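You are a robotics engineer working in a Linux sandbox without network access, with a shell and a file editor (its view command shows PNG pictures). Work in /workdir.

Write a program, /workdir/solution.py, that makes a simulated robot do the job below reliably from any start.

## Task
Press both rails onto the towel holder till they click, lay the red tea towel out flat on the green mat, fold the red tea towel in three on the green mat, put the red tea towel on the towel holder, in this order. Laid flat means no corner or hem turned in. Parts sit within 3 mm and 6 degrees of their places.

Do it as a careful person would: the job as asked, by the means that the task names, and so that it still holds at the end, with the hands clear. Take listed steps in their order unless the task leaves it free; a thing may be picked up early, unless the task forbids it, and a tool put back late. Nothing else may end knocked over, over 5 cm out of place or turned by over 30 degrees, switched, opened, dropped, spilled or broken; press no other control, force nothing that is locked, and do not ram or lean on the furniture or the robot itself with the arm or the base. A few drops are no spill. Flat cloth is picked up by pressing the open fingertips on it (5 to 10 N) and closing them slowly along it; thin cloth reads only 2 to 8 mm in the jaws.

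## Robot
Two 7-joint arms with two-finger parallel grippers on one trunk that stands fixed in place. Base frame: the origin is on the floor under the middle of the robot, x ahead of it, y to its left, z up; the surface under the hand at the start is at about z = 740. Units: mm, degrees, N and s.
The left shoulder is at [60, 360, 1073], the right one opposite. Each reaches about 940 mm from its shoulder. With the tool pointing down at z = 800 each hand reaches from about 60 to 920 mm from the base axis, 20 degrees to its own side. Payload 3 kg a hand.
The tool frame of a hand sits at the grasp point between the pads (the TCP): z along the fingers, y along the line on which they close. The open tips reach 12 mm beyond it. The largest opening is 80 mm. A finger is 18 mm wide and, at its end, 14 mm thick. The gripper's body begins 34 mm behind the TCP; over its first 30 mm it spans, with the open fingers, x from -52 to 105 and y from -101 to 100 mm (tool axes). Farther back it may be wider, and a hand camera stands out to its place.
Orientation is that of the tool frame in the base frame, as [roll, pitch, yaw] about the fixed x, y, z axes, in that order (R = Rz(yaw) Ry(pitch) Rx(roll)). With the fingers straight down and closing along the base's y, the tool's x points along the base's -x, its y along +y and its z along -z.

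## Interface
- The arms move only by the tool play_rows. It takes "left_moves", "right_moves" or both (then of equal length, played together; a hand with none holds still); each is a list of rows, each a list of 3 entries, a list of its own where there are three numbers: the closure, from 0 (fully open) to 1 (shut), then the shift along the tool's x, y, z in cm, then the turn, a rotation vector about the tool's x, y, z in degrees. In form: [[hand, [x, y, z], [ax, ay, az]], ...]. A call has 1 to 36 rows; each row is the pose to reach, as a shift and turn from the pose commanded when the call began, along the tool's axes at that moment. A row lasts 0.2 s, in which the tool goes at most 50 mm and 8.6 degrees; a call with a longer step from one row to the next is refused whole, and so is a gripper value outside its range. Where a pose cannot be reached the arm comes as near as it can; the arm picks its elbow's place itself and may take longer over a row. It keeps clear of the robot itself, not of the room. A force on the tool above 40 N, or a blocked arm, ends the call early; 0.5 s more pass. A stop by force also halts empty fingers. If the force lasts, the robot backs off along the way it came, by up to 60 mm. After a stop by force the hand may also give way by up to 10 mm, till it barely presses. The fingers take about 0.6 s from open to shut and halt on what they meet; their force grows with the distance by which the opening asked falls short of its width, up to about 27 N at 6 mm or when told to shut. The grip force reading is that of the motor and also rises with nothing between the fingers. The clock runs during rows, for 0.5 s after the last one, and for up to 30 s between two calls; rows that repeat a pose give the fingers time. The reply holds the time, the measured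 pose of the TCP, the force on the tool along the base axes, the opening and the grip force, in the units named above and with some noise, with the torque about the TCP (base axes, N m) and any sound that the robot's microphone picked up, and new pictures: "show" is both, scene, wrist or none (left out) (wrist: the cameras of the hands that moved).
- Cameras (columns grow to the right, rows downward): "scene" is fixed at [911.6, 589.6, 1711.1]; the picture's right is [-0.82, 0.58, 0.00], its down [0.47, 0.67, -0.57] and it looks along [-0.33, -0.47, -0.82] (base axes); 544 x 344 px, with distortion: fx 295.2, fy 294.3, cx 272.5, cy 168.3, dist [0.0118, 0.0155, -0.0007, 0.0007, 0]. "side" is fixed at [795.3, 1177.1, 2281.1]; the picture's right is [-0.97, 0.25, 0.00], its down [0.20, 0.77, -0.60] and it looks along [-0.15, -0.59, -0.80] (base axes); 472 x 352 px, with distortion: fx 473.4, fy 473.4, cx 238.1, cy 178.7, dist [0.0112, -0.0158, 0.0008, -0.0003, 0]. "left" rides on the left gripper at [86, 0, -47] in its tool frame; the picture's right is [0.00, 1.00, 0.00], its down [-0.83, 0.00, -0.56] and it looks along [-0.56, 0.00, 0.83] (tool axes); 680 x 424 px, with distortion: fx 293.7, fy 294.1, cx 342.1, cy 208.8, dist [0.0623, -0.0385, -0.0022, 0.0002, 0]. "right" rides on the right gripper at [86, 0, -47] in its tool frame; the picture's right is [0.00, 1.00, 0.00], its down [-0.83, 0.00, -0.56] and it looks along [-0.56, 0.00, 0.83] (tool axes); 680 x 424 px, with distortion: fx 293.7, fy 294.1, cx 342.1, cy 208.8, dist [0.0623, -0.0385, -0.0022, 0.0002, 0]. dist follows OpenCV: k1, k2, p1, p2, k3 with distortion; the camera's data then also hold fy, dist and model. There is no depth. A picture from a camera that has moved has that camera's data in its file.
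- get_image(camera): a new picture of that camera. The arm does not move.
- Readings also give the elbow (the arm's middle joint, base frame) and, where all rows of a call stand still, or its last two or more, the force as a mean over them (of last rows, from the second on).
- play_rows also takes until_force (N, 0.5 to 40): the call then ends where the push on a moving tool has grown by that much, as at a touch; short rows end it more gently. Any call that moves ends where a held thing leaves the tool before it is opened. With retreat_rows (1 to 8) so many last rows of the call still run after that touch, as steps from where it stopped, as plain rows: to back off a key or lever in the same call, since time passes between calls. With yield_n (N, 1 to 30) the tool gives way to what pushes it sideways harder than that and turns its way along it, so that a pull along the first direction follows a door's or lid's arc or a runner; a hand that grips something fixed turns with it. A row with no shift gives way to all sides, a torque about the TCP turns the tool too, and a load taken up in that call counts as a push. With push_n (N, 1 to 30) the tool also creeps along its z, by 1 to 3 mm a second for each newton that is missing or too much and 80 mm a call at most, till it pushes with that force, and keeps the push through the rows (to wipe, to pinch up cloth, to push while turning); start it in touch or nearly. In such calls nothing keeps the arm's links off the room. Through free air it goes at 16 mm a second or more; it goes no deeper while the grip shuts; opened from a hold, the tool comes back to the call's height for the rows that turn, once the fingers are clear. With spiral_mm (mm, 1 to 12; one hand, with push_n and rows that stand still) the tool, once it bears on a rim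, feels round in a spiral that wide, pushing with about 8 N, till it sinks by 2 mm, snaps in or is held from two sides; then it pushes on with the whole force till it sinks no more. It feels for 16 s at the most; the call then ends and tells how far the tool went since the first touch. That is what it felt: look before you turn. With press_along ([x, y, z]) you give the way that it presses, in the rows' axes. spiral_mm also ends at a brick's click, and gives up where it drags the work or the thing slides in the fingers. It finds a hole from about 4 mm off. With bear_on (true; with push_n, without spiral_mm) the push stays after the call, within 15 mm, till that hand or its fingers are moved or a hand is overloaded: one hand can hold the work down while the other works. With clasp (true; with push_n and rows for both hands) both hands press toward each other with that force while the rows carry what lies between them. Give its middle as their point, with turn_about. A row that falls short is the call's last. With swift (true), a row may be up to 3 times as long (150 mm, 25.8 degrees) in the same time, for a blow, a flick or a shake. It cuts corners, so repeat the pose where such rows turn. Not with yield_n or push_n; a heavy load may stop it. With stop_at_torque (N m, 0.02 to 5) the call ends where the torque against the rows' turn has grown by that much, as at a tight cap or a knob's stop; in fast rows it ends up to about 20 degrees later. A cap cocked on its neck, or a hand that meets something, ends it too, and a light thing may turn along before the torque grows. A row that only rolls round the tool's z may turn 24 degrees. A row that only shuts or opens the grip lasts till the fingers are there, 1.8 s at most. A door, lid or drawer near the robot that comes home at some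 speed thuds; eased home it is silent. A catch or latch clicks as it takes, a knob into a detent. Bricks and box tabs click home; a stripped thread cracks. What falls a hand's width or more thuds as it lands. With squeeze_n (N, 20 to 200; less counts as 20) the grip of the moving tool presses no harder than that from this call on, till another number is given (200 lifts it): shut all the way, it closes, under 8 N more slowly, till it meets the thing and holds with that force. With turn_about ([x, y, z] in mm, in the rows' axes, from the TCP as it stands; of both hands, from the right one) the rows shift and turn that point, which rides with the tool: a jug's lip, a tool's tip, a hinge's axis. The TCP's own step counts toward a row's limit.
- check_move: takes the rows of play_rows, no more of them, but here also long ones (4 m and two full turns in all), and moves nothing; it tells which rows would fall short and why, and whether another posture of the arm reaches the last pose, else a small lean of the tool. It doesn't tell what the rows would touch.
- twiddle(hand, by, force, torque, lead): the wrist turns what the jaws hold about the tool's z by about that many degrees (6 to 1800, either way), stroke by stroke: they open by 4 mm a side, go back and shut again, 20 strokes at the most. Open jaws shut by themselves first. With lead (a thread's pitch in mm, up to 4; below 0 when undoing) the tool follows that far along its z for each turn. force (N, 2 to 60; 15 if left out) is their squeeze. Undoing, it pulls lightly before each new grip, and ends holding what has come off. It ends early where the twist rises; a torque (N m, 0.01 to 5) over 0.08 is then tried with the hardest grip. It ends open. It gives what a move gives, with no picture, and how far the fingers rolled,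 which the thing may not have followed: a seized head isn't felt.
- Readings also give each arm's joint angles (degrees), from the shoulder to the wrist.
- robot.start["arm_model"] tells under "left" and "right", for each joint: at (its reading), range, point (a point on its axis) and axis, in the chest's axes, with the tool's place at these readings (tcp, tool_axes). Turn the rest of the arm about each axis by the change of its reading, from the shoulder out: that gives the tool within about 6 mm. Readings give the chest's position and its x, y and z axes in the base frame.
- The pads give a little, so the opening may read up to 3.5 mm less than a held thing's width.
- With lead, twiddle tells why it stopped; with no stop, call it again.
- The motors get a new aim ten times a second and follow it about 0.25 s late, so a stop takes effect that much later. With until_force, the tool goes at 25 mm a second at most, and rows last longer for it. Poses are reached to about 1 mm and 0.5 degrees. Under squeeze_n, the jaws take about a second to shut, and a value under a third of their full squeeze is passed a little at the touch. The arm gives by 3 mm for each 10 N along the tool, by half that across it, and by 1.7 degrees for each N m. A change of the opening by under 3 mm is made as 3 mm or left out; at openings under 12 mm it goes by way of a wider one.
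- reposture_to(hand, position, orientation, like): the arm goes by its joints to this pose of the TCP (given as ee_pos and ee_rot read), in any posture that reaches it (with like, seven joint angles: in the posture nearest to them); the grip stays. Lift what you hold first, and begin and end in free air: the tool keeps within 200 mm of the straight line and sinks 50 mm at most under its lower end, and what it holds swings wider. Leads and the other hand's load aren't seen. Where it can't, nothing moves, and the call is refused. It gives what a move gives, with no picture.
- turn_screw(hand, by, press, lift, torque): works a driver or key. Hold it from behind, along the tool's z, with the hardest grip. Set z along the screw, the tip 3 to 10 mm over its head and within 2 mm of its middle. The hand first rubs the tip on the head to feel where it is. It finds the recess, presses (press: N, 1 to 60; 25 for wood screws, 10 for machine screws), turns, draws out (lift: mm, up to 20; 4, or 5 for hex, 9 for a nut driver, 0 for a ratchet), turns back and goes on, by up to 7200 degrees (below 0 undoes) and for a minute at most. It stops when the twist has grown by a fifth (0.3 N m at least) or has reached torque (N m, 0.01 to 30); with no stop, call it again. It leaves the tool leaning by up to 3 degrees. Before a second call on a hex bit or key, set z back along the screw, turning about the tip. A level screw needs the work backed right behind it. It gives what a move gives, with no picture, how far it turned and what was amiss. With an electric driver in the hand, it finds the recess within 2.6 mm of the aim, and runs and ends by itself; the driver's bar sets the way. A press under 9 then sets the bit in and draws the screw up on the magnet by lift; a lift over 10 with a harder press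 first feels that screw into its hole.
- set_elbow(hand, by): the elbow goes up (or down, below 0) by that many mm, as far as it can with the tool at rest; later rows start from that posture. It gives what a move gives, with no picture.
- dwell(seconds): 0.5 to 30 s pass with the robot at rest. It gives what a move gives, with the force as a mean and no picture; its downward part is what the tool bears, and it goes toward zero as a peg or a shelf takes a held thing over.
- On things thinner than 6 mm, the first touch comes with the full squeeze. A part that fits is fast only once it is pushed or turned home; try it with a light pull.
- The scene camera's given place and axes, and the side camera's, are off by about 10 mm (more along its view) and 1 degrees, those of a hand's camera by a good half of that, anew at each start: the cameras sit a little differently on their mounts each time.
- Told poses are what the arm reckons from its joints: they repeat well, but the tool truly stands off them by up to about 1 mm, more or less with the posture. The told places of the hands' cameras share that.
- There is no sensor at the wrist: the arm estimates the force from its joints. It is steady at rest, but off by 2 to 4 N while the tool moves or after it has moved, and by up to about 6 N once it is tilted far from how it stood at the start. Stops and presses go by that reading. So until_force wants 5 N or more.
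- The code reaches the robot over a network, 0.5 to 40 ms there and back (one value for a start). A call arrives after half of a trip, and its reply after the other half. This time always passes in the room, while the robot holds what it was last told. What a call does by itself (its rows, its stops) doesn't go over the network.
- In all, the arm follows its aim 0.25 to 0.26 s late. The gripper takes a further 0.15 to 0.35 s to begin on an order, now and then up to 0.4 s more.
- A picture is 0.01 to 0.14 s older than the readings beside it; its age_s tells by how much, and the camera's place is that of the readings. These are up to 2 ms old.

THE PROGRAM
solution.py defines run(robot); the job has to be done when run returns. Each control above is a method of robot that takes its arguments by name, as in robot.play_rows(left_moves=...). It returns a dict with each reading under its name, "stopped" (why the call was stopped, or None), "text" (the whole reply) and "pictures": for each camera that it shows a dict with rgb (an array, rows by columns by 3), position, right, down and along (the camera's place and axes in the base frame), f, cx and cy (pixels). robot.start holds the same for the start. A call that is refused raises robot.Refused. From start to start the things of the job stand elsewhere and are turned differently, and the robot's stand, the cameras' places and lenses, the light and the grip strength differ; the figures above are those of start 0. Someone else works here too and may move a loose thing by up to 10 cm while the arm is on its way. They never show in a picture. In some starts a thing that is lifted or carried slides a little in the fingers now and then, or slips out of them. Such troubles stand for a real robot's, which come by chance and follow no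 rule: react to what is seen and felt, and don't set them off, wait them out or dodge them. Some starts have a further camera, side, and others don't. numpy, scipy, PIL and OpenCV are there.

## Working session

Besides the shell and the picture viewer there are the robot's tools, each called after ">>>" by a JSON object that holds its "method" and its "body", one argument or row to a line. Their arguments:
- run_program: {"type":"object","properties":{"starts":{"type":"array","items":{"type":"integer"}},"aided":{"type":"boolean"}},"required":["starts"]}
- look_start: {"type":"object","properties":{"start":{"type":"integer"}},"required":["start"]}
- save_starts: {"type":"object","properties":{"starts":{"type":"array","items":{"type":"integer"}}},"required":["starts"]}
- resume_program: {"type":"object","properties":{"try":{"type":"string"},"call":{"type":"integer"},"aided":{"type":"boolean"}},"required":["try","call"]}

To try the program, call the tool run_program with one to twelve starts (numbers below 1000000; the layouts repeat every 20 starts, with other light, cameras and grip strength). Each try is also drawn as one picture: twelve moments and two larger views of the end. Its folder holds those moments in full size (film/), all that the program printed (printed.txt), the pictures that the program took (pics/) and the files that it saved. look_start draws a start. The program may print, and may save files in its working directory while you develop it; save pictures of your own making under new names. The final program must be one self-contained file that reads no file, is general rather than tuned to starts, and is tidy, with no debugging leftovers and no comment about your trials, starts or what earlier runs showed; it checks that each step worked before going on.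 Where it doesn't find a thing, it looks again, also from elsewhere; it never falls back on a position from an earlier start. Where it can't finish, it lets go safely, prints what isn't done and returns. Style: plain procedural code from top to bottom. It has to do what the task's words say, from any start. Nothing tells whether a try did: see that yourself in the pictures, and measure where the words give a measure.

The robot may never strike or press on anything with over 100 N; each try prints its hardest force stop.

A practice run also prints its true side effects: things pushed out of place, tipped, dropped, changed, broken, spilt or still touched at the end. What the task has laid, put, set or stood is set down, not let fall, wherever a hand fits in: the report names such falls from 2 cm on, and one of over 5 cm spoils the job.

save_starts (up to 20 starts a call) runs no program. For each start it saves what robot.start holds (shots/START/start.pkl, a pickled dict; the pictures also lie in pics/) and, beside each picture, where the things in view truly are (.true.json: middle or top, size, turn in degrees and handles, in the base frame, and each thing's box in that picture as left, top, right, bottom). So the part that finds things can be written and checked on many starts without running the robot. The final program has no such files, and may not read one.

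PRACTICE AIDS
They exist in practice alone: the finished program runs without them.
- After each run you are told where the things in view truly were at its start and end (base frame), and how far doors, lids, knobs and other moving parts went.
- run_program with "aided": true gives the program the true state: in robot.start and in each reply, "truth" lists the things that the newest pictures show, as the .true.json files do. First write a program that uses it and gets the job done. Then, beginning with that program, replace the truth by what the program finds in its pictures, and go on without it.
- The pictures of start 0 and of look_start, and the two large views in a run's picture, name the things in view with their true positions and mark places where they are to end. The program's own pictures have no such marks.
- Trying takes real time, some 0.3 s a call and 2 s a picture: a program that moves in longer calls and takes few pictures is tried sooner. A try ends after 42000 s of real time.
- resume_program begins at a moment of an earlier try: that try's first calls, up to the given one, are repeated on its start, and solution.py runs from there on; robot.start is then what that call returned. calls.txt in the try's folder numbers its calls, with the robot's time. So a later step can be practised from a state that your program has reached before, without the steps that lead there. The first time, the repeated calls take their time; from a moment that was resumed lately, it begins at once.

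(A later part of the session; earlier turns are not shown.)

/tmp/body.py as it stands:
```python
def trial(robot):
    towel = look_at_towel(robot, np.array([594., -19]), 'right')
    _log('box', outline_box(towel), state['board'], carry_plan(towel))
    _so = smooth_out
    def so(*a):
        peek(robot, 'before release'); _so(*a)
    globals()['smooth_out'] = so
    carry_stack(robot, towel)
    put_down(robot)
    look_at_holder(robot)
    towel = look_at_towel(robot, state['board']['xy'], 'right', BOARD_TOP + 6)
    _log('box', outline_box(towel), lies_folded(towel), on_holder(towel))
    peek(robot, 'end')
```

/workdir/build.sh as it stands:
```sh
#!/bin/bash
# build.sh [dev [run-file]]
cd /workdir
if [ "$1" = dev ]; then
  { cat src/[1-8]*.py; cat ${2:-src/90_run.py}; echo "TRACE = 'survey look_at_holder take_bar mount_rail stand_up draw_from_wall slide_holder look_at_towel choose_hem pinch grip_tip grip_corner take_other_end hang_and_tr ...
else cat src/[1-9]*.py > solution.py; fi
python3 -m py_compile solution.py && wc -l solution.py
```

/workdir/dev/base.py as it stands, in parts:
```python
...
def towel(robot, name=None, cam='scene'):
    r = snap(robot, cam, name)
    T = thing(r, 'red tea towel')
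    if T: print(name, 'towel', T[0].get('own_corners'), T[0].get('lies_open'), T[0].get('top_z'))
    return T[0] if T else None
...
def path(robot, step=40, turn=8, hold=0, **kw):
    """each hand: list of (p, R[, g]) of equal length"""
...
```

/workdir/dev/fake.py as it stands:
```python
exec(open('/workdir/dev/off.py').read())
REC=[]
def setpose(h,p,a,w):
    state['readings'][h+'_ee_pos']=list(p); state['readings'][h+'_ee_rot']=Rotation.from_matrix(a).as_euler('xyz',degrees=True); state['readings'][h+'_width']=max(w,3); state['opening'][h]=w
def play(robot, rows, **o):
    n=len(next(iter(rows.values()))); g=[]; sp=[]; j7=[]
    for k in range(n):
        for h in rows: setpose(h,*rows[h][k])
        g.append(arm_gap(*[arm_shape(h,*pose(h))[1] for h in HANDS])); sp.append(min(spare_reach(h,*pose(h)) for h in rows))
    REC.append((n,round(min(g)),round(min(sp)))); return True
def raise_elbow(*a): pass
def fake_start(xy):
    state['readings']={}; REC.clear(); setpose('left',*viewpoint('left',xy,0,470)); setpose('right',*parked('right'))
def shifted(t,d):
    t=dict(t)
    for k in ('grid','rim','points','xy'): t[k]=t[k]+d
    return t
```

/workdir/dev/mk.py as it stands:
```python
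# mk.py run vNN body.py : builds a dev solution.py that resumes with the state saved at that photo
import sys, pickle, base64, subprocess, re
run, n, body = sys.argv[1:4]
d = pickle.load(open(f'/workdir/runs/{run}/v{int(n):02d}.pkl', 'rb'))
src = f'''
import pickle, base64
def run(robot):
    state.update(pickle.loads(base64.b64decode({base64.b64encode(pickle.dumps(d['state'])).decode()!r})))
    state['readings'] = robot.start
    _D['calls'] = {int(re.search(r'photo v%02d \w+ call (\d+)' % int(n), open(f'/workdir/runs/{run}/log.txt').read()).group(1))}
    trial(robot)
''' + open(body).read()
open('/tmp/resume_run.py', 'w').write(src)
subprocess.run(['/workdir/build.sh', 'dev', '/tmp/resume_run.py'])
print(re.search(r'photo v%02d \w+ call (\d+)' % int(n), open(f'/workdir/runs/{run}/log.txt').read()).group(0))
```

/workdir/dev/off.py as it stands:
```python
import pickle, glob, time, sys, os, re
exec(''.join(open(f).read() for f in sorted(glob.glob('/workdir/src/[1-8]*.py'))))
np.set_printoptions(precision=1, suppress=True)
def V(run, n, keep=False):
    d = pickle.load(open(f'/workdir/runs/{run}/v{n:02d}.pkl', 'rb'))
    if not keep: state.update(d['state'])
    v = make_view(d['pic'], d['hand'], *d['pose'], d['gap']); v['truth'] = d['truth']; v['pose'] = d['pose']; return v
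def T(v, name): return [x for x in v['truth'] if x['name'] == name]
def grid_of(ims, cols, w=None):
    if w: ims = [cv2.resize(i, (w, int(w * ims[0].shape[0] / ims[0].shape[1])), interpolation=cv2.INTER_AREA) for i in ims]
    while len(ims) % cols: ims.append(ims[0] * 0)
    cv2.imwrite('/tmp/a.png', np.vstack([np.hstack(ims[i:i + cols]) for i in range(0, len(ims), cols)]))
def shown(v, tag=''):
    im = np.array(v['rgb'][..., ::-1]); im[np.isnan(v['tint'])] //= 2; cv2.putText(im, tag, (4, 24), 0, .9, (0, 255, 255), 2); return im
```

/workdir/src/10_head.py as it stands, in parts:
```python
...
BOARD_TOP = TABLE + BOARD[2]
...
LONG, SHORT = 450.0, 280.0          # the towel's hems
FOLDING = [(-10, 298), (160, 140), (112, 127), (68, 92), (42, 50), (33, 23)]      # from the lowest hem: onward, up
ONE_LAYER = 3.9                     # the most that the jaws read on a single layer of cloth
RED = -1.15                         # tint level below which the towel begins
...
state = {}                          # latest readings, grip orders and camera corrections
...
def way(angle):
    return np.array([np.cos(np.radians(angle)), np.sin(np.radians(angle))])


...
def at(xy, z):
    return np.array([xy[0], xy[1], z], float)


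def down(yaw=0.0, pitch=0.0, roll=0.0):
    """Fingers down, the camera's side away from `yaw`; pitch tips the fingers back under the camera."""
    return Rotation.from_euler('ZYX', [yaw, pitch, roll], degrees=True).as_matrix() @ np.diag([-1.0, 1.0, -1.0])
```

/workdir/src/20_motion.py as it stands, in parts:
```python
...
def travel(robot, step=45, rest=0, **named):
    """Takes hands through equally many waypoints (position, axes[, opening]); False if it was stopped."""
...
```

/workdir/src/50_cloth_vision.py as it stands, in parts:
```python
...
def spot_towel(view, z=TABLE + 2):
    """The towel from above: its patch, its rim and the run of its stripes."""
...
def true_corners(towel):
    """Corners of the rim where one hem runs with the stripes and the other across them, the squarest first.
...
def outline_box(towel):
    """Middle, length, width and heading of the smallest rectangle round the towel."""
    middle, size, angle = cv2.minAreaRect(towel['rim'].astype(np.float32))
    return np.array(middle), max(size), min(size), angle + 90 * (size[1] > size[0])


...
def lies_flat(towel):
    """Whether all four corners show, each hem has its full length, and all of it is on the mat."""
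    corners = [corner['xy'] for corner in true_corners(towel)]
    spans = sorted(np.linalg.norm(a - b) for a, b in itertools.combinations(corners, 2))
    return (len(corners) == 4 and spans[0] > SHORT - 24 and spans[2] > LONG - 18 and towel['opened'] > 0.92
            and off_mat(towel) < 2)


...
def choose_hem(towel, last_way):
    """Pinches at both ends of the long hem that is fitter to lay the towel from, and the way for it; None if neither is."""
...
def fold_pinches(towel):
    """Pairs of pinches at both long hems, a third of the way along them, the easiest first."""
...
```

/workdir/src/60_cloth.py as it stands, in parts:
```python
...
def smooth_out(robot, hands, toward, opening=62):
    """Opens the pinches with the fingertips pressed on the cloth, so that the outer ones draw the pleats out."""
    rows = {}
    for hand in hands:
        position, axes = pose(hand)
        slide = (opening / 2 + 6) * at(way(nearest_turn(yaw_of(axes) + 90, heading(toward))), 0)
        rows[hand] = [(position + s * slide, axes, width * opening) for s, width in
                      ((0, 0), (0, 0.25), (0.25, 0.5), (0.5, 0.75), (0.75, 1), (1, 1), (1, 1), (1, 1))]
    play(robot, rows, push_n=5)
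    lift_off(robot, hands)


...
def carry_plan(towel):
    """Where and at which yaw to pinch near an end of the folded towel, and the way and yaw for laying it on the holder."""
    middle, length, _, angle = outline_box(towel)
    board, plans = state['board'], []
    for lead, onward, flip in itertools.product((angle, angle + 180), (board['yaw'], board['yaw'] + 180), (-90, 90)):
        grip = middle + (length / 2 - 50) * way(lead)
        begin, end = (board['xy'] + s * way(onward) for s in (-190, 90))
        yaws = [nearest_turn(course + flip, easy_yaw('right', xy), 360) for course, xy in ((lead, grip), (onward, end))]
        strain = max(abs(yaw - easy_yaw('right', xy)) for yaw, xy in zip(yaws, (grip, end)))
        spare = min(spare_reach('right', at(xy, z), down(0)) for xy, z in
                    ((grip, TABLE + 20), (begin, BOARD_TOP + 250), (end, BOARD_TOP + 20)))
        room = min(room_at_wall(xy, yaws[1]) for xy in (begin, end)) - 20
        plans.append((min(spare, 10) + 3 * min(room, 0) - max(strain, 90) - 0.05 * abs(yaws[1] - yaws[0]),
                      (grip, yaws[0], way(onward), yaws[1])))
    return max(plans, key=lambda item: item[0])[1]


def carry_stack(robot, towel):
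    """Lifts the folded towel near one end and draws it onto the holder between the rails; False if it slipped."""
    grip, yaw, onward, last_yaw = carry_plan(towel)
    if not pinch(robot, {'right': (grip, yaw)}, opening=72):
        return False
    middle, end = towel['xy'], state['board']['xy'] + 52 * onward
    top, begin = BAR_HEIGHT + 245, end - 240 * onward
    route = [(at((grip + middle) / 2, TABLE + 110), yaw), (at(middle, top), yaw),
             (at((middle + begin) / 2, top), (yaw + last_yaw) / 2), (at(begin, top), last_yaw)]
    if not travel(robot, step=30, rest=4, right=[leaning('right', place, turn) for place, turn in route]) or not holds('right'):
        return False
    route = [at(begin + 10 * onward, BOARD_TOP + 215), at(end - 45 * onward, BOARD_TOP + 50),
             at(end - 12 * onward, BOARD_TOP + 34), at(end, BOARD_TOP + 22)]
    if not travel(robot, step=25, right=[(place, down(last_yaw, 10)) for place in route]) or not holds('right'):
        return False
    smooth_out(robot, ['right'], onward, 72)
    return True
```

```bash
cd /workdir && cat > /tmp/chk.py <<'E'
exec(open('/workdir/dev/fake.py').read())
import traceback
for run in sorted(glob.glob('/workdir/runs/020_start*'))[:6]:
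    run=os.path.basename(run)
    L=open(f'/workdir/runs/{run}/log.txt').read().splitlines()
    ns=[int(re.search(r'v(\d+)',L[i-1]).group(1)) for i,l in enumerate(L) if '< look_at_towel' in l and 'photo' in L[i-1]]
    for n in ns:
        v=V(run,n); t=spot_towel(v)
        if not t: continue
        fake_start(t['xy'])
        t0=time.time()
        try:
            cs=true_corners(t); h=choose_hem(t,0); fl=lies_flat(t)
            fp=fold_pinches(t) if t['opened']>0.85 else []
            print(run,n,'open %.2f'%t['opened'],'corners',len(cs),'flat',fl,'hem',h and (h[1],{k:(np.round(s[0]).tolist(),round(s[1])) for k,s in h[0].items()}),'folds',len(fp),'t %.1f'%(time.time()-t0))
        except Exception: traceback.print_exc()
E
python3 /tmp/chk.py
```

```text
020_start20 17 open 0.20 corners 1 flat False hem None folds 0 t 0.0
020_start20 19 open 0.35 corners 2 flat False hem None folds 0 t 0.0
020_start20 22 open 0.44 corners 3 flat False hem None folds 0 t 0.0
020_start20 23 open 0.51 corners 2 flat False hem None folds 0 t 0.0
020_start20 24 open 0.54 corners 2 flat False hem None folds 0 t 0.0
020_start20 25 open 0.50 corners 3 flat False hem None folds 0 t 0.0
020_start20 27 open 0.39 corners 0 flat False hem None folds 0 t 0.0
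020_start20 30 open 0.26 corners 1 flat False hem None folds 0 t 0.0
020_start20 32 open 0.29 corners 2 flat False hem None folds 0 t 0.0
020_start20 35 open 0.49 corners 1 flat False hem None folds 0 t 0.0
020_start20 37 open 0.32 corners 1 flat False hem None folds 0 t 0.0
020_start20 41 open 0.31 corners 2 flat False hem None folds 0 t 0.0
020_start20 45 open 0.24 corners 1 flat False hem None folds 0 t 0.0
020_start20 47 open 0.24 corners 1 flat False hem None folds 0 t 0.0
020_start20 49 open 0.27 corners 1 flat False hem None folds 0 t 0.0
020_start20 52 open 0.40 corners 1 flat False hem None folds 0 t 0.0
020_start20 54 open 0.78 corners 3 flat False hem None folds 0 t 0.0
020_start20 55 open 0.71 corners 2 flat False hem (1, {'left': ([563.0, 165.0], -87), 'right': ([548.0, -162.0], 90)}) folds 0 t 0.0
020_start20 57 open 0.81 corners 2 flat False hem None folds 0 t 0.0
020_start21 15 open 0.23 corners 1 flat False hem None folds 0 t 0.0
020_start21 17 open 0.30 corners 3 flat False hem None folds 0 t 0.0
020_start22 28 open 0.20 corners 1 flat False hem None folds 0 t 0.0
020_start22 29 open 0.39 corners 2 flat False hem None folds 0 t 0.0
020_start22 31 open 0.47 corners 1 flat False hem None folds 0 t 0.0
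020_start22 32 open 0.58 corners 3 flat False hem None folds 0 t 0.0
020_start22 33 open 0.58 corners 2 flat False hem None folds 0 t 0.0
020_start22 34 open 0.61 corners 2 flat False hem None folds 0 t 0.0
020_start22 35 open 0.44 corners 1 flat False hem None folds 0 t 0.0
020_start22 37 open 0.58 corners 2 flat False hem None folds 0 t 0.0
020_start22 38 open 0.89 corners 4 flat False hem (1, {'left': ([657.0, 136.0], -91), 'right': ([650.0, -224.0], 70)}) folds 4 t 0.2
020_start22 39 open 0.95 corners 4 flat False hem (-1, {'left': ([465.0, 136.0], -93), 'right': ([471.0, -222.0], 103)}) folds 4 t 0.2
020_start22 40 open 0.32 corners 4 flat False hem None folds 0 t 0.0
020_start22 46 open 0.32 corners 4 flat False hem None folds 0 t 0.0
020_start22 48 open 0.33 corners 2 flat False hem None folds 0 t 0.0
020_start22 49 open 0.31 corners 3 flat False hem None folds 0 t 0.0
020_start22 58 open 0.33 corners 3 flat False hem None folds 0 t 0.0
020_start22 59 open 0.23 corners 2 flat False hem None folds 0 t 0.0
020_start22 61 open 0.22 corners 1 flat False hem None folds 0 t 0.0
020_start22 62 open 0.43 corners 1 flat False hem None folds 0 t 0.0
020_start22 64 open 0.49 corners 3 flat False hem None folds 0 t 0.0
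020_start22 65 open 0.84 corners 1 flat False hem None folds 0 t 0.0
020_start22 66 open 0.81 corners 2 flat False hem (-1, {'left': ([474.0, 157.0], -87), 'right': ([479.0, -221.0], 93)}) folds 0 t 0.1
020_start22 67 open 0.85 corners 2 flat False hem (-1, {'left': ([473.0, 160.0], -88), 'right': ([479.0, -225.0], 91)}) folds 0 t 0.1
020_start22 68 open 0.86 corners 3 flat False hem None folds 2 t 0.1
020_start23 16 open 0.20 corners 1 flat False hem None folds 0 t 0.0
020_start23 18 open 0.28 corners 2 flat False hem None folds 0 t 0.0
020_start23 21 open 0.34 corners 1 flat False hem None folds 0 t 0.0
020_start23 23 open 0.34 corners 1 flat False hem None folds 0 t 0.0
020_start24 17 open 0.23 corners 1 flat False hem None folds 0 t 0.0
020_start24 20 open 0.51 corners 2 flat False hem None folds 0 t 0.0
020_start24 21 open 0.58 corners 1 flat False hem None folds 0 t 0.0
020_start24 26 open 0.14 corners 0 flat False hem None folds 0 t 0.0
020_start24 28 open 0.26 corners 0 flat False hem None folds 0 t 0.0
020_start24 31 open 0.32 corners 2 flat False hem None folds 0 t 0.0
020_start24 32 open 0.44 corners 1 flat False hem None folds 0 t 0.0
020_start24 35 open 0.33 corners 1 flat False hem None folds 0 t 0.0
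020_start24 37 open 0.41 corners 1 flat False hem None folds 0 t 0.0
020_start24 40 open 0.45 corners 0 flat False hem None folds 0 t 0.0
020_start24 42 open 0.63 corners 3 flat False hem (-1, {'left': ([551.0, 155.0], -121), 'right': ([519.0, -226.0], 89)}) folds 0 t 0.0
020_start24 43 open 0.84 corners 3 flat False hem (-1, {'left': ([377.0, 131.0], -89), 'right': ([378.0, -273.0], 88)}) folds 0 t 0.1
020_start24 44 open 0.86 corners 3 flat False hem (-1, {'left': ([384.0, 108.0], -90), 'right': ([389.0, -276.0], 91)}) folds 4 t 0.2
020_start24 45 open 0.83 corners 2 flat False hem (-1, {'left': ([389.0, 95.0], -98), 'right': ([386.0, -280.0], 101)}) folds 0 t 0.1
020_start24 46 open 0.79 corners 3 flat False hem (-1, {'left': ([375.0, 107.0], -85), 'right': ([381.0, -268.0], 83)}) folds 0 t 0.1
020_start24 48 open 0.84 corners 4 flat False hem None folds 0 t 0.0
020_start24 49 open 0.88 corners 3 flat False hem (1, {'left': ([561.0, 65.0], -89), 'right': ([560.0, -280.0], 97)}) folds 4 t 0.1
020_start25 15 open 0.17 corners 0 flat False hem None folds 0 t 0.0
020_start25 17 open 0.51 corners 3 flat False hem None folds 0 t 0.0
020_start25 19 open 0.31 corners 1 flat False hem None folds 0 t 0.0
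020_start25 21 open 0.32 corners 3 flat False hem None folds 0 t 0.0
020_start25 23 open 0.52 corners 2 flat False hem None folds 0 t 0.0
020_start25 24 open 0.45 corners 0 flat False hem None folds 0 t 0.0
020_start25 26 open 0.45 corners 2 flat False hem None folds 0 t 0.0
020_start25 27 open 0.35 corners 2 flat False hem None folds 0 t 0.0
020_start25 29 open 0.23 corners 0 flat False hem None folds 0 t 0.0
020_start25 31 open 0.27 corners 1 flat False hem None folds 0 t 0.0
020_start25 34 open 0.28 corners 0 flat False hem None folds 0 t 0.0
020_start25 36 open 0.33 corners 0 flat False hem None folds 0 t 0.0
020_start25 38 open 0.47 corners 2 flat False hem None folds 0 t 0.0
020_start25 39 open 0.81 corners 1 flat False hem None folds 0 t 0.0
020_start25 40 open 0.76 corners 2 flat False hem (-1, {'left': ([417.0, 144.0], -85), 'right': ([434.0, -181.0], 90)}) folds 0 t 0.1
020_start25 41 open 0.70 corners 3 flat False hem None folds 0 t 0.0
020_start25 43 open 0.71 corners 2 flat False hem None folds 0 t 0.0
020_start25 44 open 0.80 corners 1 flat False hem None folds 0 t 0.0
```

```bash
cd /workdir && python3 dev/mk.py 018_start14 05 /tmp/body.py
```

```text
1407 solution.py
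photo v05 left call 140
```

>>> {"method": "resume_program", "body": {
  "try": "018_start14",
  "call": 140,
  "aided": true
}}

```text
start 14: the program ran to its end; ended at 342 s after 16 calls; force stops 0; side effects: none; picture: runs/022_start14/film.png
truly, at the start (base frame, mm): towel holder middle [693.0, -396.0, 754.0], turned -107.0 degrees; side rail middle [682.0, -431.0, 778.0], turned -107.0 degrees; side rail middle [703.0, -362.0, 778.0], turned -107.0 degrees; red tea towel middle [539.0, 270.0, 762.0], its own corners [[579.0, 259.0, 742.0], [608.0, 164.0, 769.0], [431.0, 311.0, 743.0], [599.0, 388.0, 751.0]], 24% lying open; green mat top [620.0, -105.0, 740.0], turned -90.0 degrees; towel holder top [693.0, -396.0, 754.0], turned -107.0 degrees
truly, at the end (base frame, mm): towel holder middle [693.0, -398.0, 754.0], turned -107.0 degrees; side rail middle [664.0, -493.0, 778.0], turned -107.0 degrees; side rail middle [722.0, -302.0, 778.0], turned -107.0 degrees; red tea towel middle [685.0, -401.0, 761.0], its own corners [[745.0, -348.0, 755.0], [569.0, -331.0, 755.0], [542.0, -432.0, 758.0], [777.0, -493.0, 755.0]], 29% lying open; green mat top [620.0, -105.0, 740.0], turned -90.0 degrees; towel holder top [693.0, -398.0, 754.0], turned -107.0 degrees
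```

```bash
cd /workdir; cat runs/022_start14/log.txt | cut -c1-260; ls runs/022_start14; python3 - <<'E'
exec(open('/workdir/dev/off.py').read())
ims=[shown(V('022_start14',n),str(n)) for n in (1,3)]
ims+= [cv2.resize(cv2.imread(f'/workdir/runs/022_start14/p0{k}.png'),(680,424)) for k in (1,2)]
grid_of(ims,2)
E
```

```text
 310.3    0 > look_at_towel ([594.0, -19.0] right)
 313.9   10   photo v01 right call 142 0.35 [[665, -161, 741], [669, 109, 741], [543, 125, 744], [518, -151, 746]]
 313.9   10 < look_at_towel {xy:[594.6, -19.1] opened:0.32 cut_off:False} w 13.8 14.0
 313.9   10 box (array([594.46368408, -20.01112366]), 284.2746276855469, 149.9579620361328, 88.53968811035156) {'xy': array([ 693.95247872, -397.68807143]), 'z': np.float64(747.0), 'yaw': np.float64(163.30044373015056), 'size': array([310., 220.,  14.]), 'edge
 313.9   10 > carry_stack ({xy:[594.6, -19.1] opened:0.32 cut_off:False})
 313.9   10   > pinch ({right:([592.1, -112.1] -1.46)})
 321.4   61     ! call 145 {'push_n': 8} r [593.8, -110.9, 756.0] F[0.2, 0.7, 6.7] w6.5 miss 2  []
 322.4   71   < pinch True w 13.8 6.5
 332.1  165   peek p01 before release call 149 w 13.8 6.2 0.28 [[728, -342, 755], [550, -329, 755], [525, -430, 758], [755, -469, 761]]
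 334.4  192   ! call 150 {'push_n': 5} r [784.4, -424.7, 772.3] F[-0.7, -0.5, 4.8] w72.5 miss 6  []
 336.9  208 < carry_stack True w 13.8 72.5
 336.9  208 > look_at_holder ()
 339.0  214   photo v02 right call 153 0.29 [[745, -348, 755], [569, -331, 755], [542, -432, 758], [777, -493, 755]]
 339.0  214 < look_at_holder True w 13.8 14.2
 339.0  214 > look_at_towel ([693.9, -397.6] right 760.0)
 341.9  222   photo v03 right call 155 0.29 [[745, -348, 755], [569, -331, 755], [542, -432, 758], [777, -493, 755]]
 341.9  222 < look_at_towel {xy:[675.1, -396.5] opened:0.27 cut_off:False} w 13.8 14.2
 341.9  222 > lies_folded ()
 341.9  222 < lies_folded False w 13.8 14.2
 341.9  222 > on_holder ()
 341.9  222 < on_holder True w 13.8 14.2
 341.9  222 box (array([ 676.09588623, -396.22369385]), 240.65736389160156, 149.1573944091797, 163.2332763671875) False True
 341.9  223 peek p02 end call 156 w 13.8 14.2 0.29 [[745, -348, 755], [569, -331, 755], [542, -432, 758], [777, -493, 755]]
calls.txt
film
film.png
joints.txt
log.txt
p01.png
p02.png
pics
printed.txt
solution.py
v01.pkl
v02.pkl
v03.pkl
```

View /tmp/a.png

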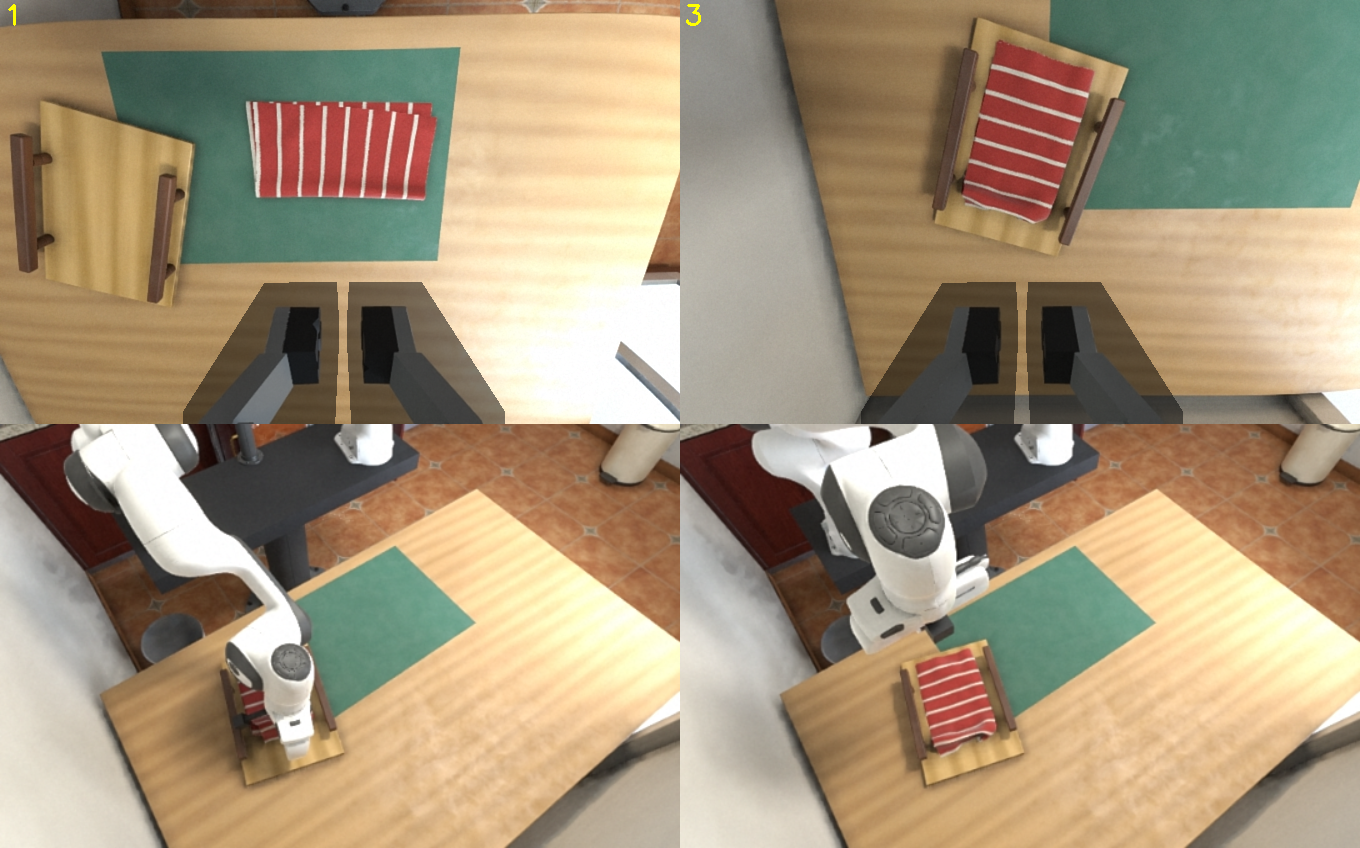

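```bash
cd /workdir && cat runs/021_start14/log.txt | cut -c1-230 | tail -32; sed -n '/^def carry_plan/,/^def stow/p' dev/src_020/60_cloth.py | head -60; python3 - <<'E'
exec(open('/workdir/dev/off.py').read())
import glob
fs=sorted(glob.glob('/workdir/runs/021_start14/v*.pkl'))
ims=[shown(V('021_start14',int(f[-6:-4])),f[-6:-4]) for f in fs[-4:]]
grid_of(ims,2)
E
```

```text
 310.3    0 > look_at_towel ([594.0, -19.0] right)
 313.9   16   photo v01 right call 142 0.35 [[665, -161, 741], [669, 109, 741], [543, 125, 744], [518, -151, 746]]
 313.9   16 < look_at_towel {xy:[594.3, -18.8] opened:0.32 cut_off:False} w 13.8 14.0
 313.9   16 box [594.29858398 -19.92855835] 284.2274169921875 150.29234313964844 -91.46031188964844 variant 0
 324.2  116 ! call 145 {'push_n': 8} r [593.1, -111.3, 755.8] F[-1.1, 0.9, 7.9] w7.0 miss 1  []
 326.2  142 peek p01 lifted call 147 w 13.8 6.8 0.21 [[655, -92, 815], [670, 68, 741], [540, 80, 744], [523, -85, 846]]
 326.2  144 peek p02 lifted call 148 w 13.8 6.8 0.21 [[655, -92, 815], [670, 68, 741], [540, 80, 744], [523, -85, 846]]
 328.6  171 peek p03 hanging call 150 w 13.8 6.8 0.06 [[658, -14, 981], [652, -2, 807], [524, 26, 822], [525, 1, 1009]]
def carry_plan(towel):
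    """Where and at which yaw to pinch an end of the folded towel, and the way and yaw for laying it on the holder."""
    middle, length, _, angle = outline_box(towel)
    board, plans = state['board'], []
    for lead in (angle, angle + 180):
        for onward in (board['yaw'], board['yaw'] + 180):
            for flip in (0, 180):
                grip = middle + (length / 2 - 12) * way(lead)
                begin, end = (board['xy'] + s * way(onward) for s in (-190, SHORT / 2 - 12))
                yaws = [nearest_turn(course + flip, easy_yaw('right', xy), 360) for course, xy in ((lead, grip), (onward, end))]
                strain = max(abs(yaw - easy_yaw('right', xy)) for yaw, xy in zip(yaws, (grip, end)))
                spare = min(spare_reach('right', at(xy, z), down(0)) for xy, z in ((grip, TABLE + 20), (end, BOARD_TOP + 20)))
                room = min(begin[1], end[1]) - state['mat']['xy'][1] + TABLE_END - 100
                plans.append((3 * min(spare, 10) + 3 * min(room, 0) - max(strain, 90) - 0.05 * abs(yaws[1] - yaws[0]),
                              (grip, yaws[0], way(onward), yaws[1])))
    return max(plans, key=lambda item: item[0])[1]


def carry_stack(robot, towel):
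    """Lifts the folded towel by one end and draws it onto the holder between the rails; False if it slipped."""
    grip, yaw, onward, last_yaw = carry_plan(towel)
    if not pinch(robot, {'right': (grip, yaw)}, opening=68):
        return False
    middle, end = towel['xy'], state['board']['xy'] + (SHORT / 2 - 12) * onward
    top, begin = BAR_HEIGHT + SHORT + 25, end - (SHORT + 35) * onward
    route = [(at((grip + middle) / 2, TABLE + 130), yaw), (at(middle, top), yaw),
             (at((middle + begin) / 2, top), (yaw + last_yaw) / 2), (at(begin, top), last_yaw)]
    travel(robot, step=30, rest=4, right=[leaning('right', place, turn) for place, turn in route])
    if not holds('right'):
        return False
    route = [at(begin + 8 * onward, BOARD_TOP + SHORT + 5), at(end - 45 * onward, BOARD_TOP + 45),
             at(end - 12 * onward, BOARD_TOP + 32), at(end, BOARD_TOP + 21)]
    travel(robot, step=25, right=[pitched('right', place, last_yaw) for place in route])
    if not holds('right'):
        return False
    play(robot, {'right': [pose('right') + (width,) for width in (0, 0, 40, 80, 80)]}, push_n=4)
    lift_off(robot, ['right'])
    return True
```

View /tmp/a.png

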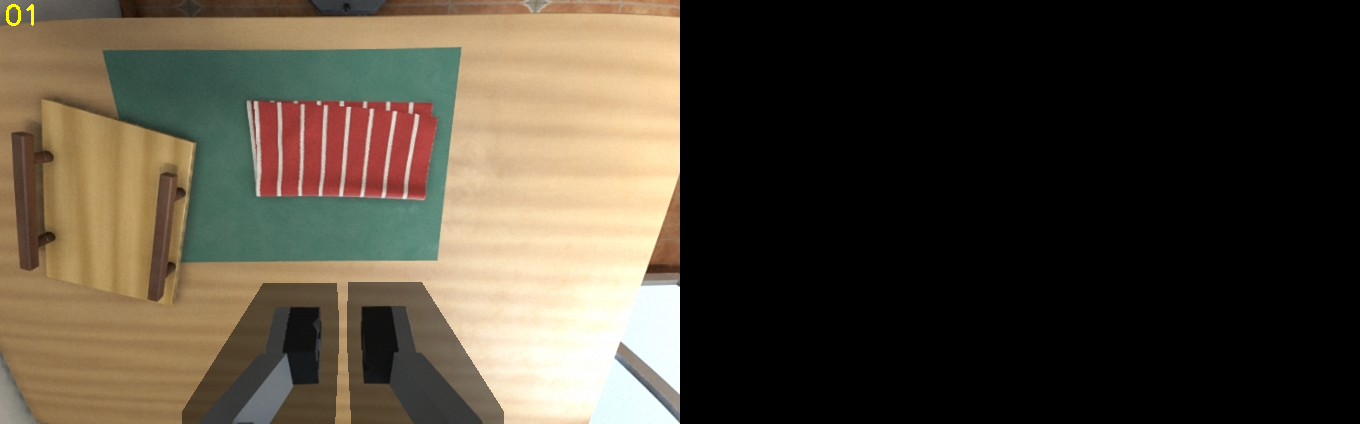

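```bash
cd /workdir && grep -h "carry_stack\|photo\|lies_folded\|on_holder" runs/018_start14/log.txt | cut -c1-200 | tail -14; python3 - <<'E'
exec(open('/workdir/dev/off.py').read())
import glob
ims=[]
for r in ('018_start14','017_start14'):
    fs=sorted(glob.glob(f'/workdir/runs/{r}/v*.pkl'))
    ims+=[shown(V(r,int(f[-6:-4])),r+' '+f[-6:-4]) for f in fs[-2:]]
grid_of(ims,2)
E
```

```text
 253.8    0 photo v01 left call 116 0.98 [[763, 105, 741], [493, 92, 741], [510, -350, 741], [783, -335, 744]]
 289.2  231   photo v02 left call 128 0.35 [[665, -161, 741], [669, 109, 741], [543, 125, 744], [518, -151, 746]]
 289.2  231 > lies_folded ()
 289.2  231 < lies_folded True w 13.8 13.8
 292.2  240     photo v03 right call 130 0.35 [[665, -161, 741], [669, 109, 741], [543, 125, 744], [518, -151, 746]]
 306.5  292     photo v04 right call 138 0.35 [[665, -161, 741], [669, 109, 741], [543, 125, 744], [518, -151, 746]]
 310.3  302   photo v05 left call 140 0.35 [[665, -161, 741], [669, 109, 741], [543, 125, 744], [518, -151, 746]]
 310.3  302 > carry_stack ({xy:[593.7, -19.3] opened:0.32 cut_off:False})
 341.0  707 < carry_stack True w 13.8 78.2
 343.4  715   photo v06 right call 152 0.32 [[564, -418, 757], [781, -480, 755], [847, -386, 756], [598, -291, 768]]
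 343.4  715 > lies_folded ()
 343.4  715 < lies_folded True w 13.8 14.2
```

View /tmp/a.png

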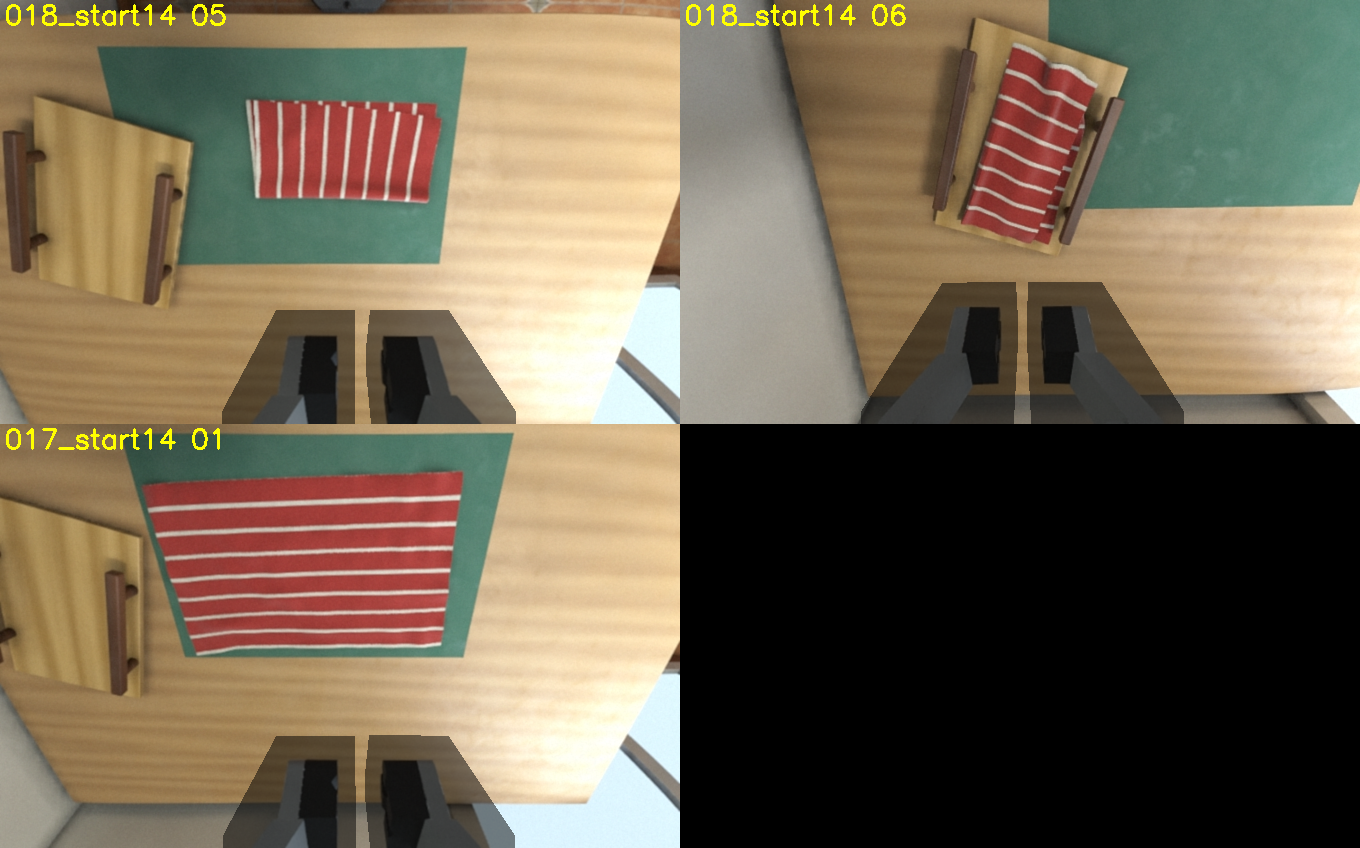

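```bash
cd /workdir && python3 - <<'E'
p='src/60_cloth.py'
s=open(p).read()
old=s[s.index("    route = [at(begin + 10 * onward, BOARD_TOP + 215)"):s.index("    if not travel(robot, step=25, right=[(place, down(last_yaw, 10))")]
new="""    route = [at(end + along * onward, BOARD_TOP + height) for along, height in STOWING]
"""
s=s.replace(old,new)
open(p,'w').write(s)
p='src/10_head.py'
s=open(p).read()
s=s.replace("ONE_LAYER =","STOWING = [(-230, 215), (-45, 95), (-16, 78), (-34, 46), (-56, 24), (-40, 21), (0, 21)]      # from the last place\nONE_LAYER =")
open(p,'w').write(s)
E
python3 dev/mk.py 018_start14 05 /tmp/body.py
```

```text
1407 solution.py
photo v05 left call 140
```

>>> {"method": "resume_program", "body": {
  "try": "018_start14",
  "call": 140,
  "aided": true
}}

```text
start 14: the program ran to its end; ended at 350 s after 16 calls; force stops 0; side effects: none; picture: runs/023_start14/film.png
truly, at the start (base frame, mm): towel holder middle [693.0, -396.0, 754.0], turned -107.0 degrees; side rail middle [682.0, -431.0, 778.0], turned -107.0 degrees; side rail middle [703.0, -362.0, 778.0], turned -107.0 degrees; red tea towel middle [539.0, 270.0, 762.0], its own corners [[579.0, 259.0, 742.0], [608.0, 164.0, 769.0], [431.0, 311.0, 743.0], [599.0, 388.0, 751.0]], 24% lying open; green mat top [620.0, -105.0, 740.0], turned -90.0 degrees; towel holder top [693.0, -396.0, 754.0], turned -107.0 degrees
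truly, at the end (base frame, mm): towel holder middle [693.0, -398.0, 754.0], turned -107.0 degrees; side rail middle [664.0, -493.0, 778.0], turned -107.0 degrees; side rail middle [722.0, -302.0, 778.0], turned -107.0 degrees; red tea towel middle [700.0, -406.0, 761.0], its own corners [[811.0, -361.0, 755.0], [599.0, -334.0, 755.0], [561.0, -436.0, 755.0], [769.0, -495.0, 758.0]], 28% lying open; green mat top [620.0, -105.0, 740.0], turned -90.0 degrees; towel holder top [693.0, -398.0, 754.0], turned -107.0 degrees
```

```bash
cd /workdir && cat > dev/carry_view.py <<'E'
exec(open('/workdir/dev/off.py').read())
run=sys.argv[1]
fs=sorted(glob.glob(f'/workdir/runs/{run}/v*.pkl'))
v=V(run,int(fs[-2][-6:-4])); im=np.array(v['rgb'][...,::-1])[40:400,140:540]
v2=V(run,int(fs[-1][-6:-4])); im2=np.array(v2['rgb'][...,::-1])[0:270,210:510]
cv2.imwrite('/tmp/a.png',np.hstack([cv2.resize(im,(600,540),interpolation=cv2.INTER_CUBIC),cv2.resize(im2,(600,540),interpolation=cv2.INTER_CUBIC)]))
E
grep "peek\|box" runs/023_start14/log.txt | cut -c1-200; python3 dev/carry_view.py 023_start14
```

```text
 313.9   10 box (array([594.36853027, -19.96806335]), 284.21258544921875, 150.0590057373047, 88.53193664550781) {'xy': array([ 693.95247872, -397.68807143]), 'z': np.float64(747.0), 'yaw': np.float64(
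 336.1  218   peek p01 before release call 149 w 13.8 7.2 0.27 [[799, -359, 755], [588, -333, 755], [553, -436, 755], [735, -482, 766]]
 349.9  318 box (array([ 689.89874268, -404.67541504]), 230.9079132080078, 149.01719665527344, 164.60709381103516) False True
 349.9  319 peek p02 end call 156 w 13.8 14.2 0.28 [[811, -361, 755], [599, -334, 755], [561, -436, 755], [769, -495, 758]]
```

View /tmp/a.png

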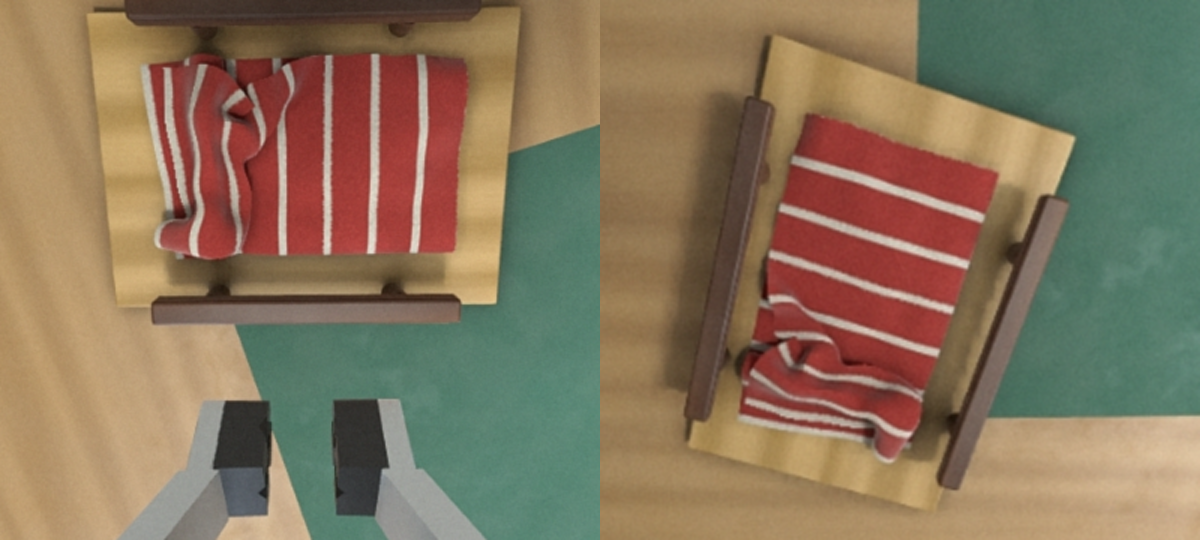

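```bash
cd /workdir && python3 - <<'E'
p='src/60_cloth.py'
s=open(p).read()
s=s.replace("""    route = [at(end + along * onward, BOARD_TOP + height) for along, height in STOWING]
""","""    route = [at(begin + 10 * onward, BOARD_TOP + 215), at(end - 45 * onward, BOARD_TOP + 50),
             at(end - 12 * onward, BOARD_TOP + 34), at(end, BOARD_TOP + 22)]
""")
s=s.replace("state['board']['xy'] + 52 * onward","state['board']['xy'] + 128 * onward")
s=s.replace("smooth_out(robot, ['right'], onward, 72)","smooth_out(robot, ['right'], -onward, 76)")
s=s.replace("for s in (-190, 90))","for s in (-112, 128))")
s=s.replace("slide = (opening / 2 + 6) *","slide = (opening / 2 - 2) *")
s=s.replace("((0, 0), (0, 0.25), (0.25, 0.5), (0.5, 0.75), (0.75, 1), (1, 1), (1, 1), (1, 1))","((0, 0), (0, 0), (0, 0), (0, 0), (0, 0.25), (0.25, 0.5), (0.5, 0.75), (0.75, 1), (1, 1), (1, 1), (1, 1))")
open(p,'w').write(s)
p='src/10_head.py'
s=open(p).read()
import re
s=re.sub(r"STOWING = .*\n","",s)
open(p,'w').write(s)
E
python3 dev/mk.py 018_start14 05 /tmp/body.py
```

```text
1407 solution.py
photo v05 left call 140
```

>>> {"method": "resume_program", "body": {
  "try": "018_start14",
  "call": 140,
  "aided": true
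}}

```text
start 14: the program ran to its end; ended at 353 s after 20 calls; force stops 0; side effects: none; picture: runs/024_start14/film.png
truly, at the start (base frame, mm): towel holder middle [693.0, -396.0, 754.0], turned -107.0 degrees; side rail middle [682.0, -431.0, 778.0], turned -107.0 degrees; side rail middle [703.0, -362.0, 778.0], turned -107.0 degrees; red tea towel middle [539.0, 270.0, 762.0], its own corners [[579.0, 259.0, 742.0], [608.0, 164.0, 769.0], [431.0, 311.0, 743.0], [599.0, 388.0, 751.0]], 24% lying open; green mat top [620.0, -105.0, 740.0], turned -90.0 degrees; towel holder top [693.0, -396.0, 754.0], turned -107.0 degrees
truly, at the end (base frame, mm): towel holder middle [693.0, -398.0, 754.0], turned -107.0 degrees; side rail middle [664.0, -493.0, 778.0], turned -107.0 degrees; side rail middle [722.0, -302.0, 778.0], turned -107.0 degrees; red tea towel middle [715.0, -335.0, 772.0], its own corners [[731.0, -190.0, 741.0], [852.0, -258.0, 751.0], [568.0, -421.0, 757.0], [751.0, -487.0, 757.0]], 39% lying open; green mat top [620.0, -105.0, 740.0], turned -90.0 degrees; towel holder top [693.0, -398.0, 754.0], turned -107.0 degrees
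```

```bash
cd /workdir && grep "peek\|box\|!" runs/024_start14/log.txt | cut -c1-200; python3 dev/carry_view.py 024_start14
```

```text
 313.9    9 box (array([594.36853027, -19.96806335]), 284.21258544921875, 150.0590057373047, 88.53193664550781) {'xy': array([ 693.95247872, -397.68807143]), 'z': np.float64(747.0), 'yaw': np.float64(
 323.0   65     ! call 145 {'push_n': 8} r [597.7, 73.7, 756.6] F[-0.3, -1.4, 10.5] w12.8 miss 2  []
 334.4  166   peek p01 before release call 149 w 13.8 11.5 0.38 [[731, -190, 741], [853, -257, 751], [566, -424, 761], [742, -486, 758]]
 337.3  198   ! call 150 {'push_n': 5} r [603.8, -373.0, 769.0] F[-0.2, -0.3, 6.6] w75.8 miss 9  []
 352.8  260 box (array([ 710.43609619, -346.38848877]), 287.0962829589844, 218.8622589111328, 56.57501220703125) False False
 352.8  261 peek p02 end call 160 w 13.8 14.2 0.39 [[731, -190, 741], [852, -258, 751], [568, -421, 757], [751, -487, 757]]
```

View /tmp/a.png

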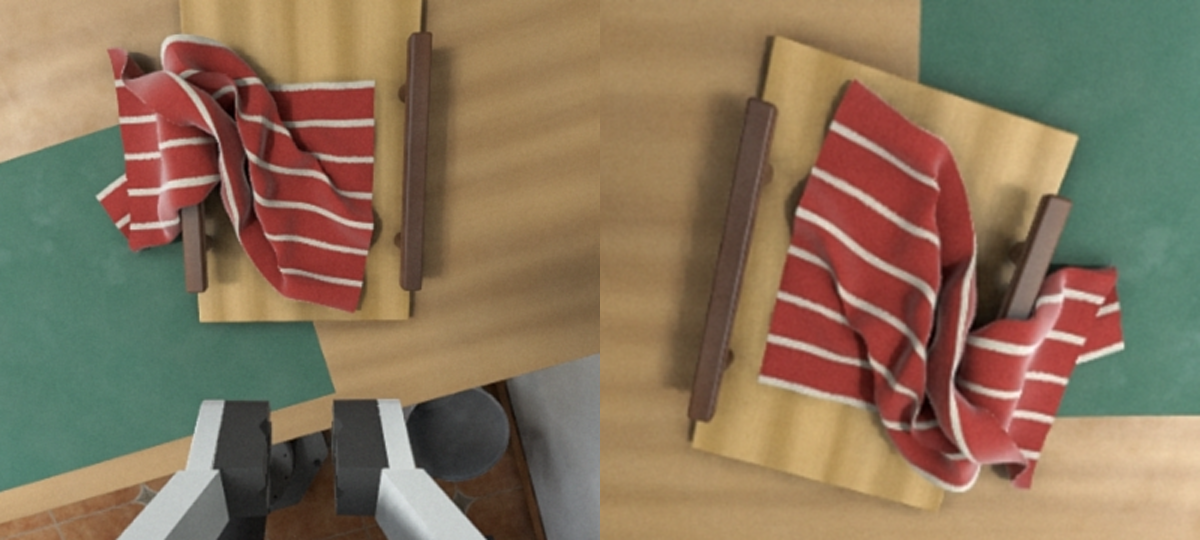

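```bash
cd /workdir && python3 - <<'E'
p='src/60_cloth.py'
s=open(p).read()
s=s.replace("""    board, plans = state['board'], []
""","""    strip = towel['points'][np.abs((towel['points'] - middle) @ way(angle + 90)) < 15] @ way(angle)
    middle = middle + ((strip.min() + strip.max()) / 2 - middle @ way(angle)) * way(angle)
    shared = min(np.ptp(strip), 2 * (SHORT - 9) - np.ptp(strip))
    board, plans = state['board'], []
""")
s=s.replace("middle, length, _, angle = outline_box(towel)\n    strip","middle, _, _, angle = outline_box(towel)\n    strip")
s=s.replace("grip = middle + (length / 2 - 50) * way(lead)","grip = middle + (shared / 2 - 42) * way(lead)")
s=s.replace("{'right': (grip, yaw)}, opening=72)","{'right': (grip, yaw)})")
open(p,'w').write(s)
E
python3 - <<'E'
exec(open('/workdir/dev/fake.py').read())
v=V('024_start14',1); t=spot_towel(v); fake_start(t['xy']); print(carry_plan(t), outline_box(t))
E
python3 dev/mk.py 018_start14 05 /tmp/body.py
```

```text
(array([596.7,  71.6]), -1.4680633544921875, array([-1. ,  0.3]), np.float64(73.30044373015055)) (array([594.4, -20. ]), 284.21258544921875, 150.0590057373047, 88.53193664550781)
1410 solution.py
photo v05 left call 140
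```

>>> {"method": "resume_program", "body": {
  "try": "018_start14",
  "call": 140,
  "aided": true
}}

```text
start 14: the program ran to its end; ended at 355 s after 20 calls; force stops 0; side effects: none; picture: runs/025_start14/film.png
truly, at the start (base frame, mm): towel holder middle [693.0, -396.0, 754.0], turned -107.0 degrees; side rail middle [682.0, -431.0, 778.0], turned -107.0 degrees; side rail middle [703.0, -362.0, 778.0], turned -107.0 degrees; red tea towel middle [539.0, 270.0, 762.0], its own corners [[579.0, 259.0, 742.0], [608.0, 164.0, 769.0], [431.0, 311.0, 743.0], [599.0, 388.0, 751.0]], 24% lying open; green mat top [620.0, -105.0, 740.0], turned -90.0 degrees; towel holder top [693.0, -396.0, 754.0], turned -107.0 degrees
truly, at the end (base frame, mm): towel holder middle [693.0, -398.0, 754.0], turned -107.0 degrees; side rail middle [664.0, -493.0, 778.0], turned -107.0 degrees; side rail middle [722.0, -302.0, 778.0], turned -107.0 degrees; red tea towel middle [719.0, -340.0, 771.0], its own corners [[729.0, -224.0, 741.0], [883.0, -307.0, 743.0], [538.0, -412.0, 755.0], [764.0, -484.0, 757.0]], 39% lying open; green mat top [620.0, -105.0, 740.0], turned -90.0 degrees; towel holder top [693.0, -398.0, 754.0], turned -107.0 degrees
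```

```bash
cd /workdir && grep "peek\|box\|!" runs/025_start14/log.txt | cut -c1-200; python3 dev/carry_view.py 025_start14
```

```text
 313.9    9 box (array([594.36853027, -19.96806335]), 284.21258544921875, 150.0590057373047, 88.53193664550781) {'xy': array([ 693.95247872, -397.68807143]), 'z': np.float64(747.0), 'yaw': np.float64(
 324.4   77     ! call 145 {'push_n': 8} r [597.9, 71.7, 755.9] F[-1.0, -2.2, 7.8] w5.0 miss 1  []
 336.4  193   peek p01 before release call 149 w 13.8 2.2 0.39 [[729, -223, 741], [881, -308, 746], [523, -390, 755], [746, -481, 758]]
 339.5  227   ! call 150 {'push_n': 5} r [606.3, -373.2, 769.7] F[-0.6, -2.8, 5.6] w76.0 miss 7  []
 354.3  281 box (array([ 704.19549561, -358.5977478 ]), 265.5030517578125, 232.87576293945312, 56.422447204589844) False False
 354.3  282 peek p02 end call 160 w 13.8 14.0 0.39 [[729, -224, 741], [883, -307, 743], [538, -412, 755], [764, -484, 757]]
```

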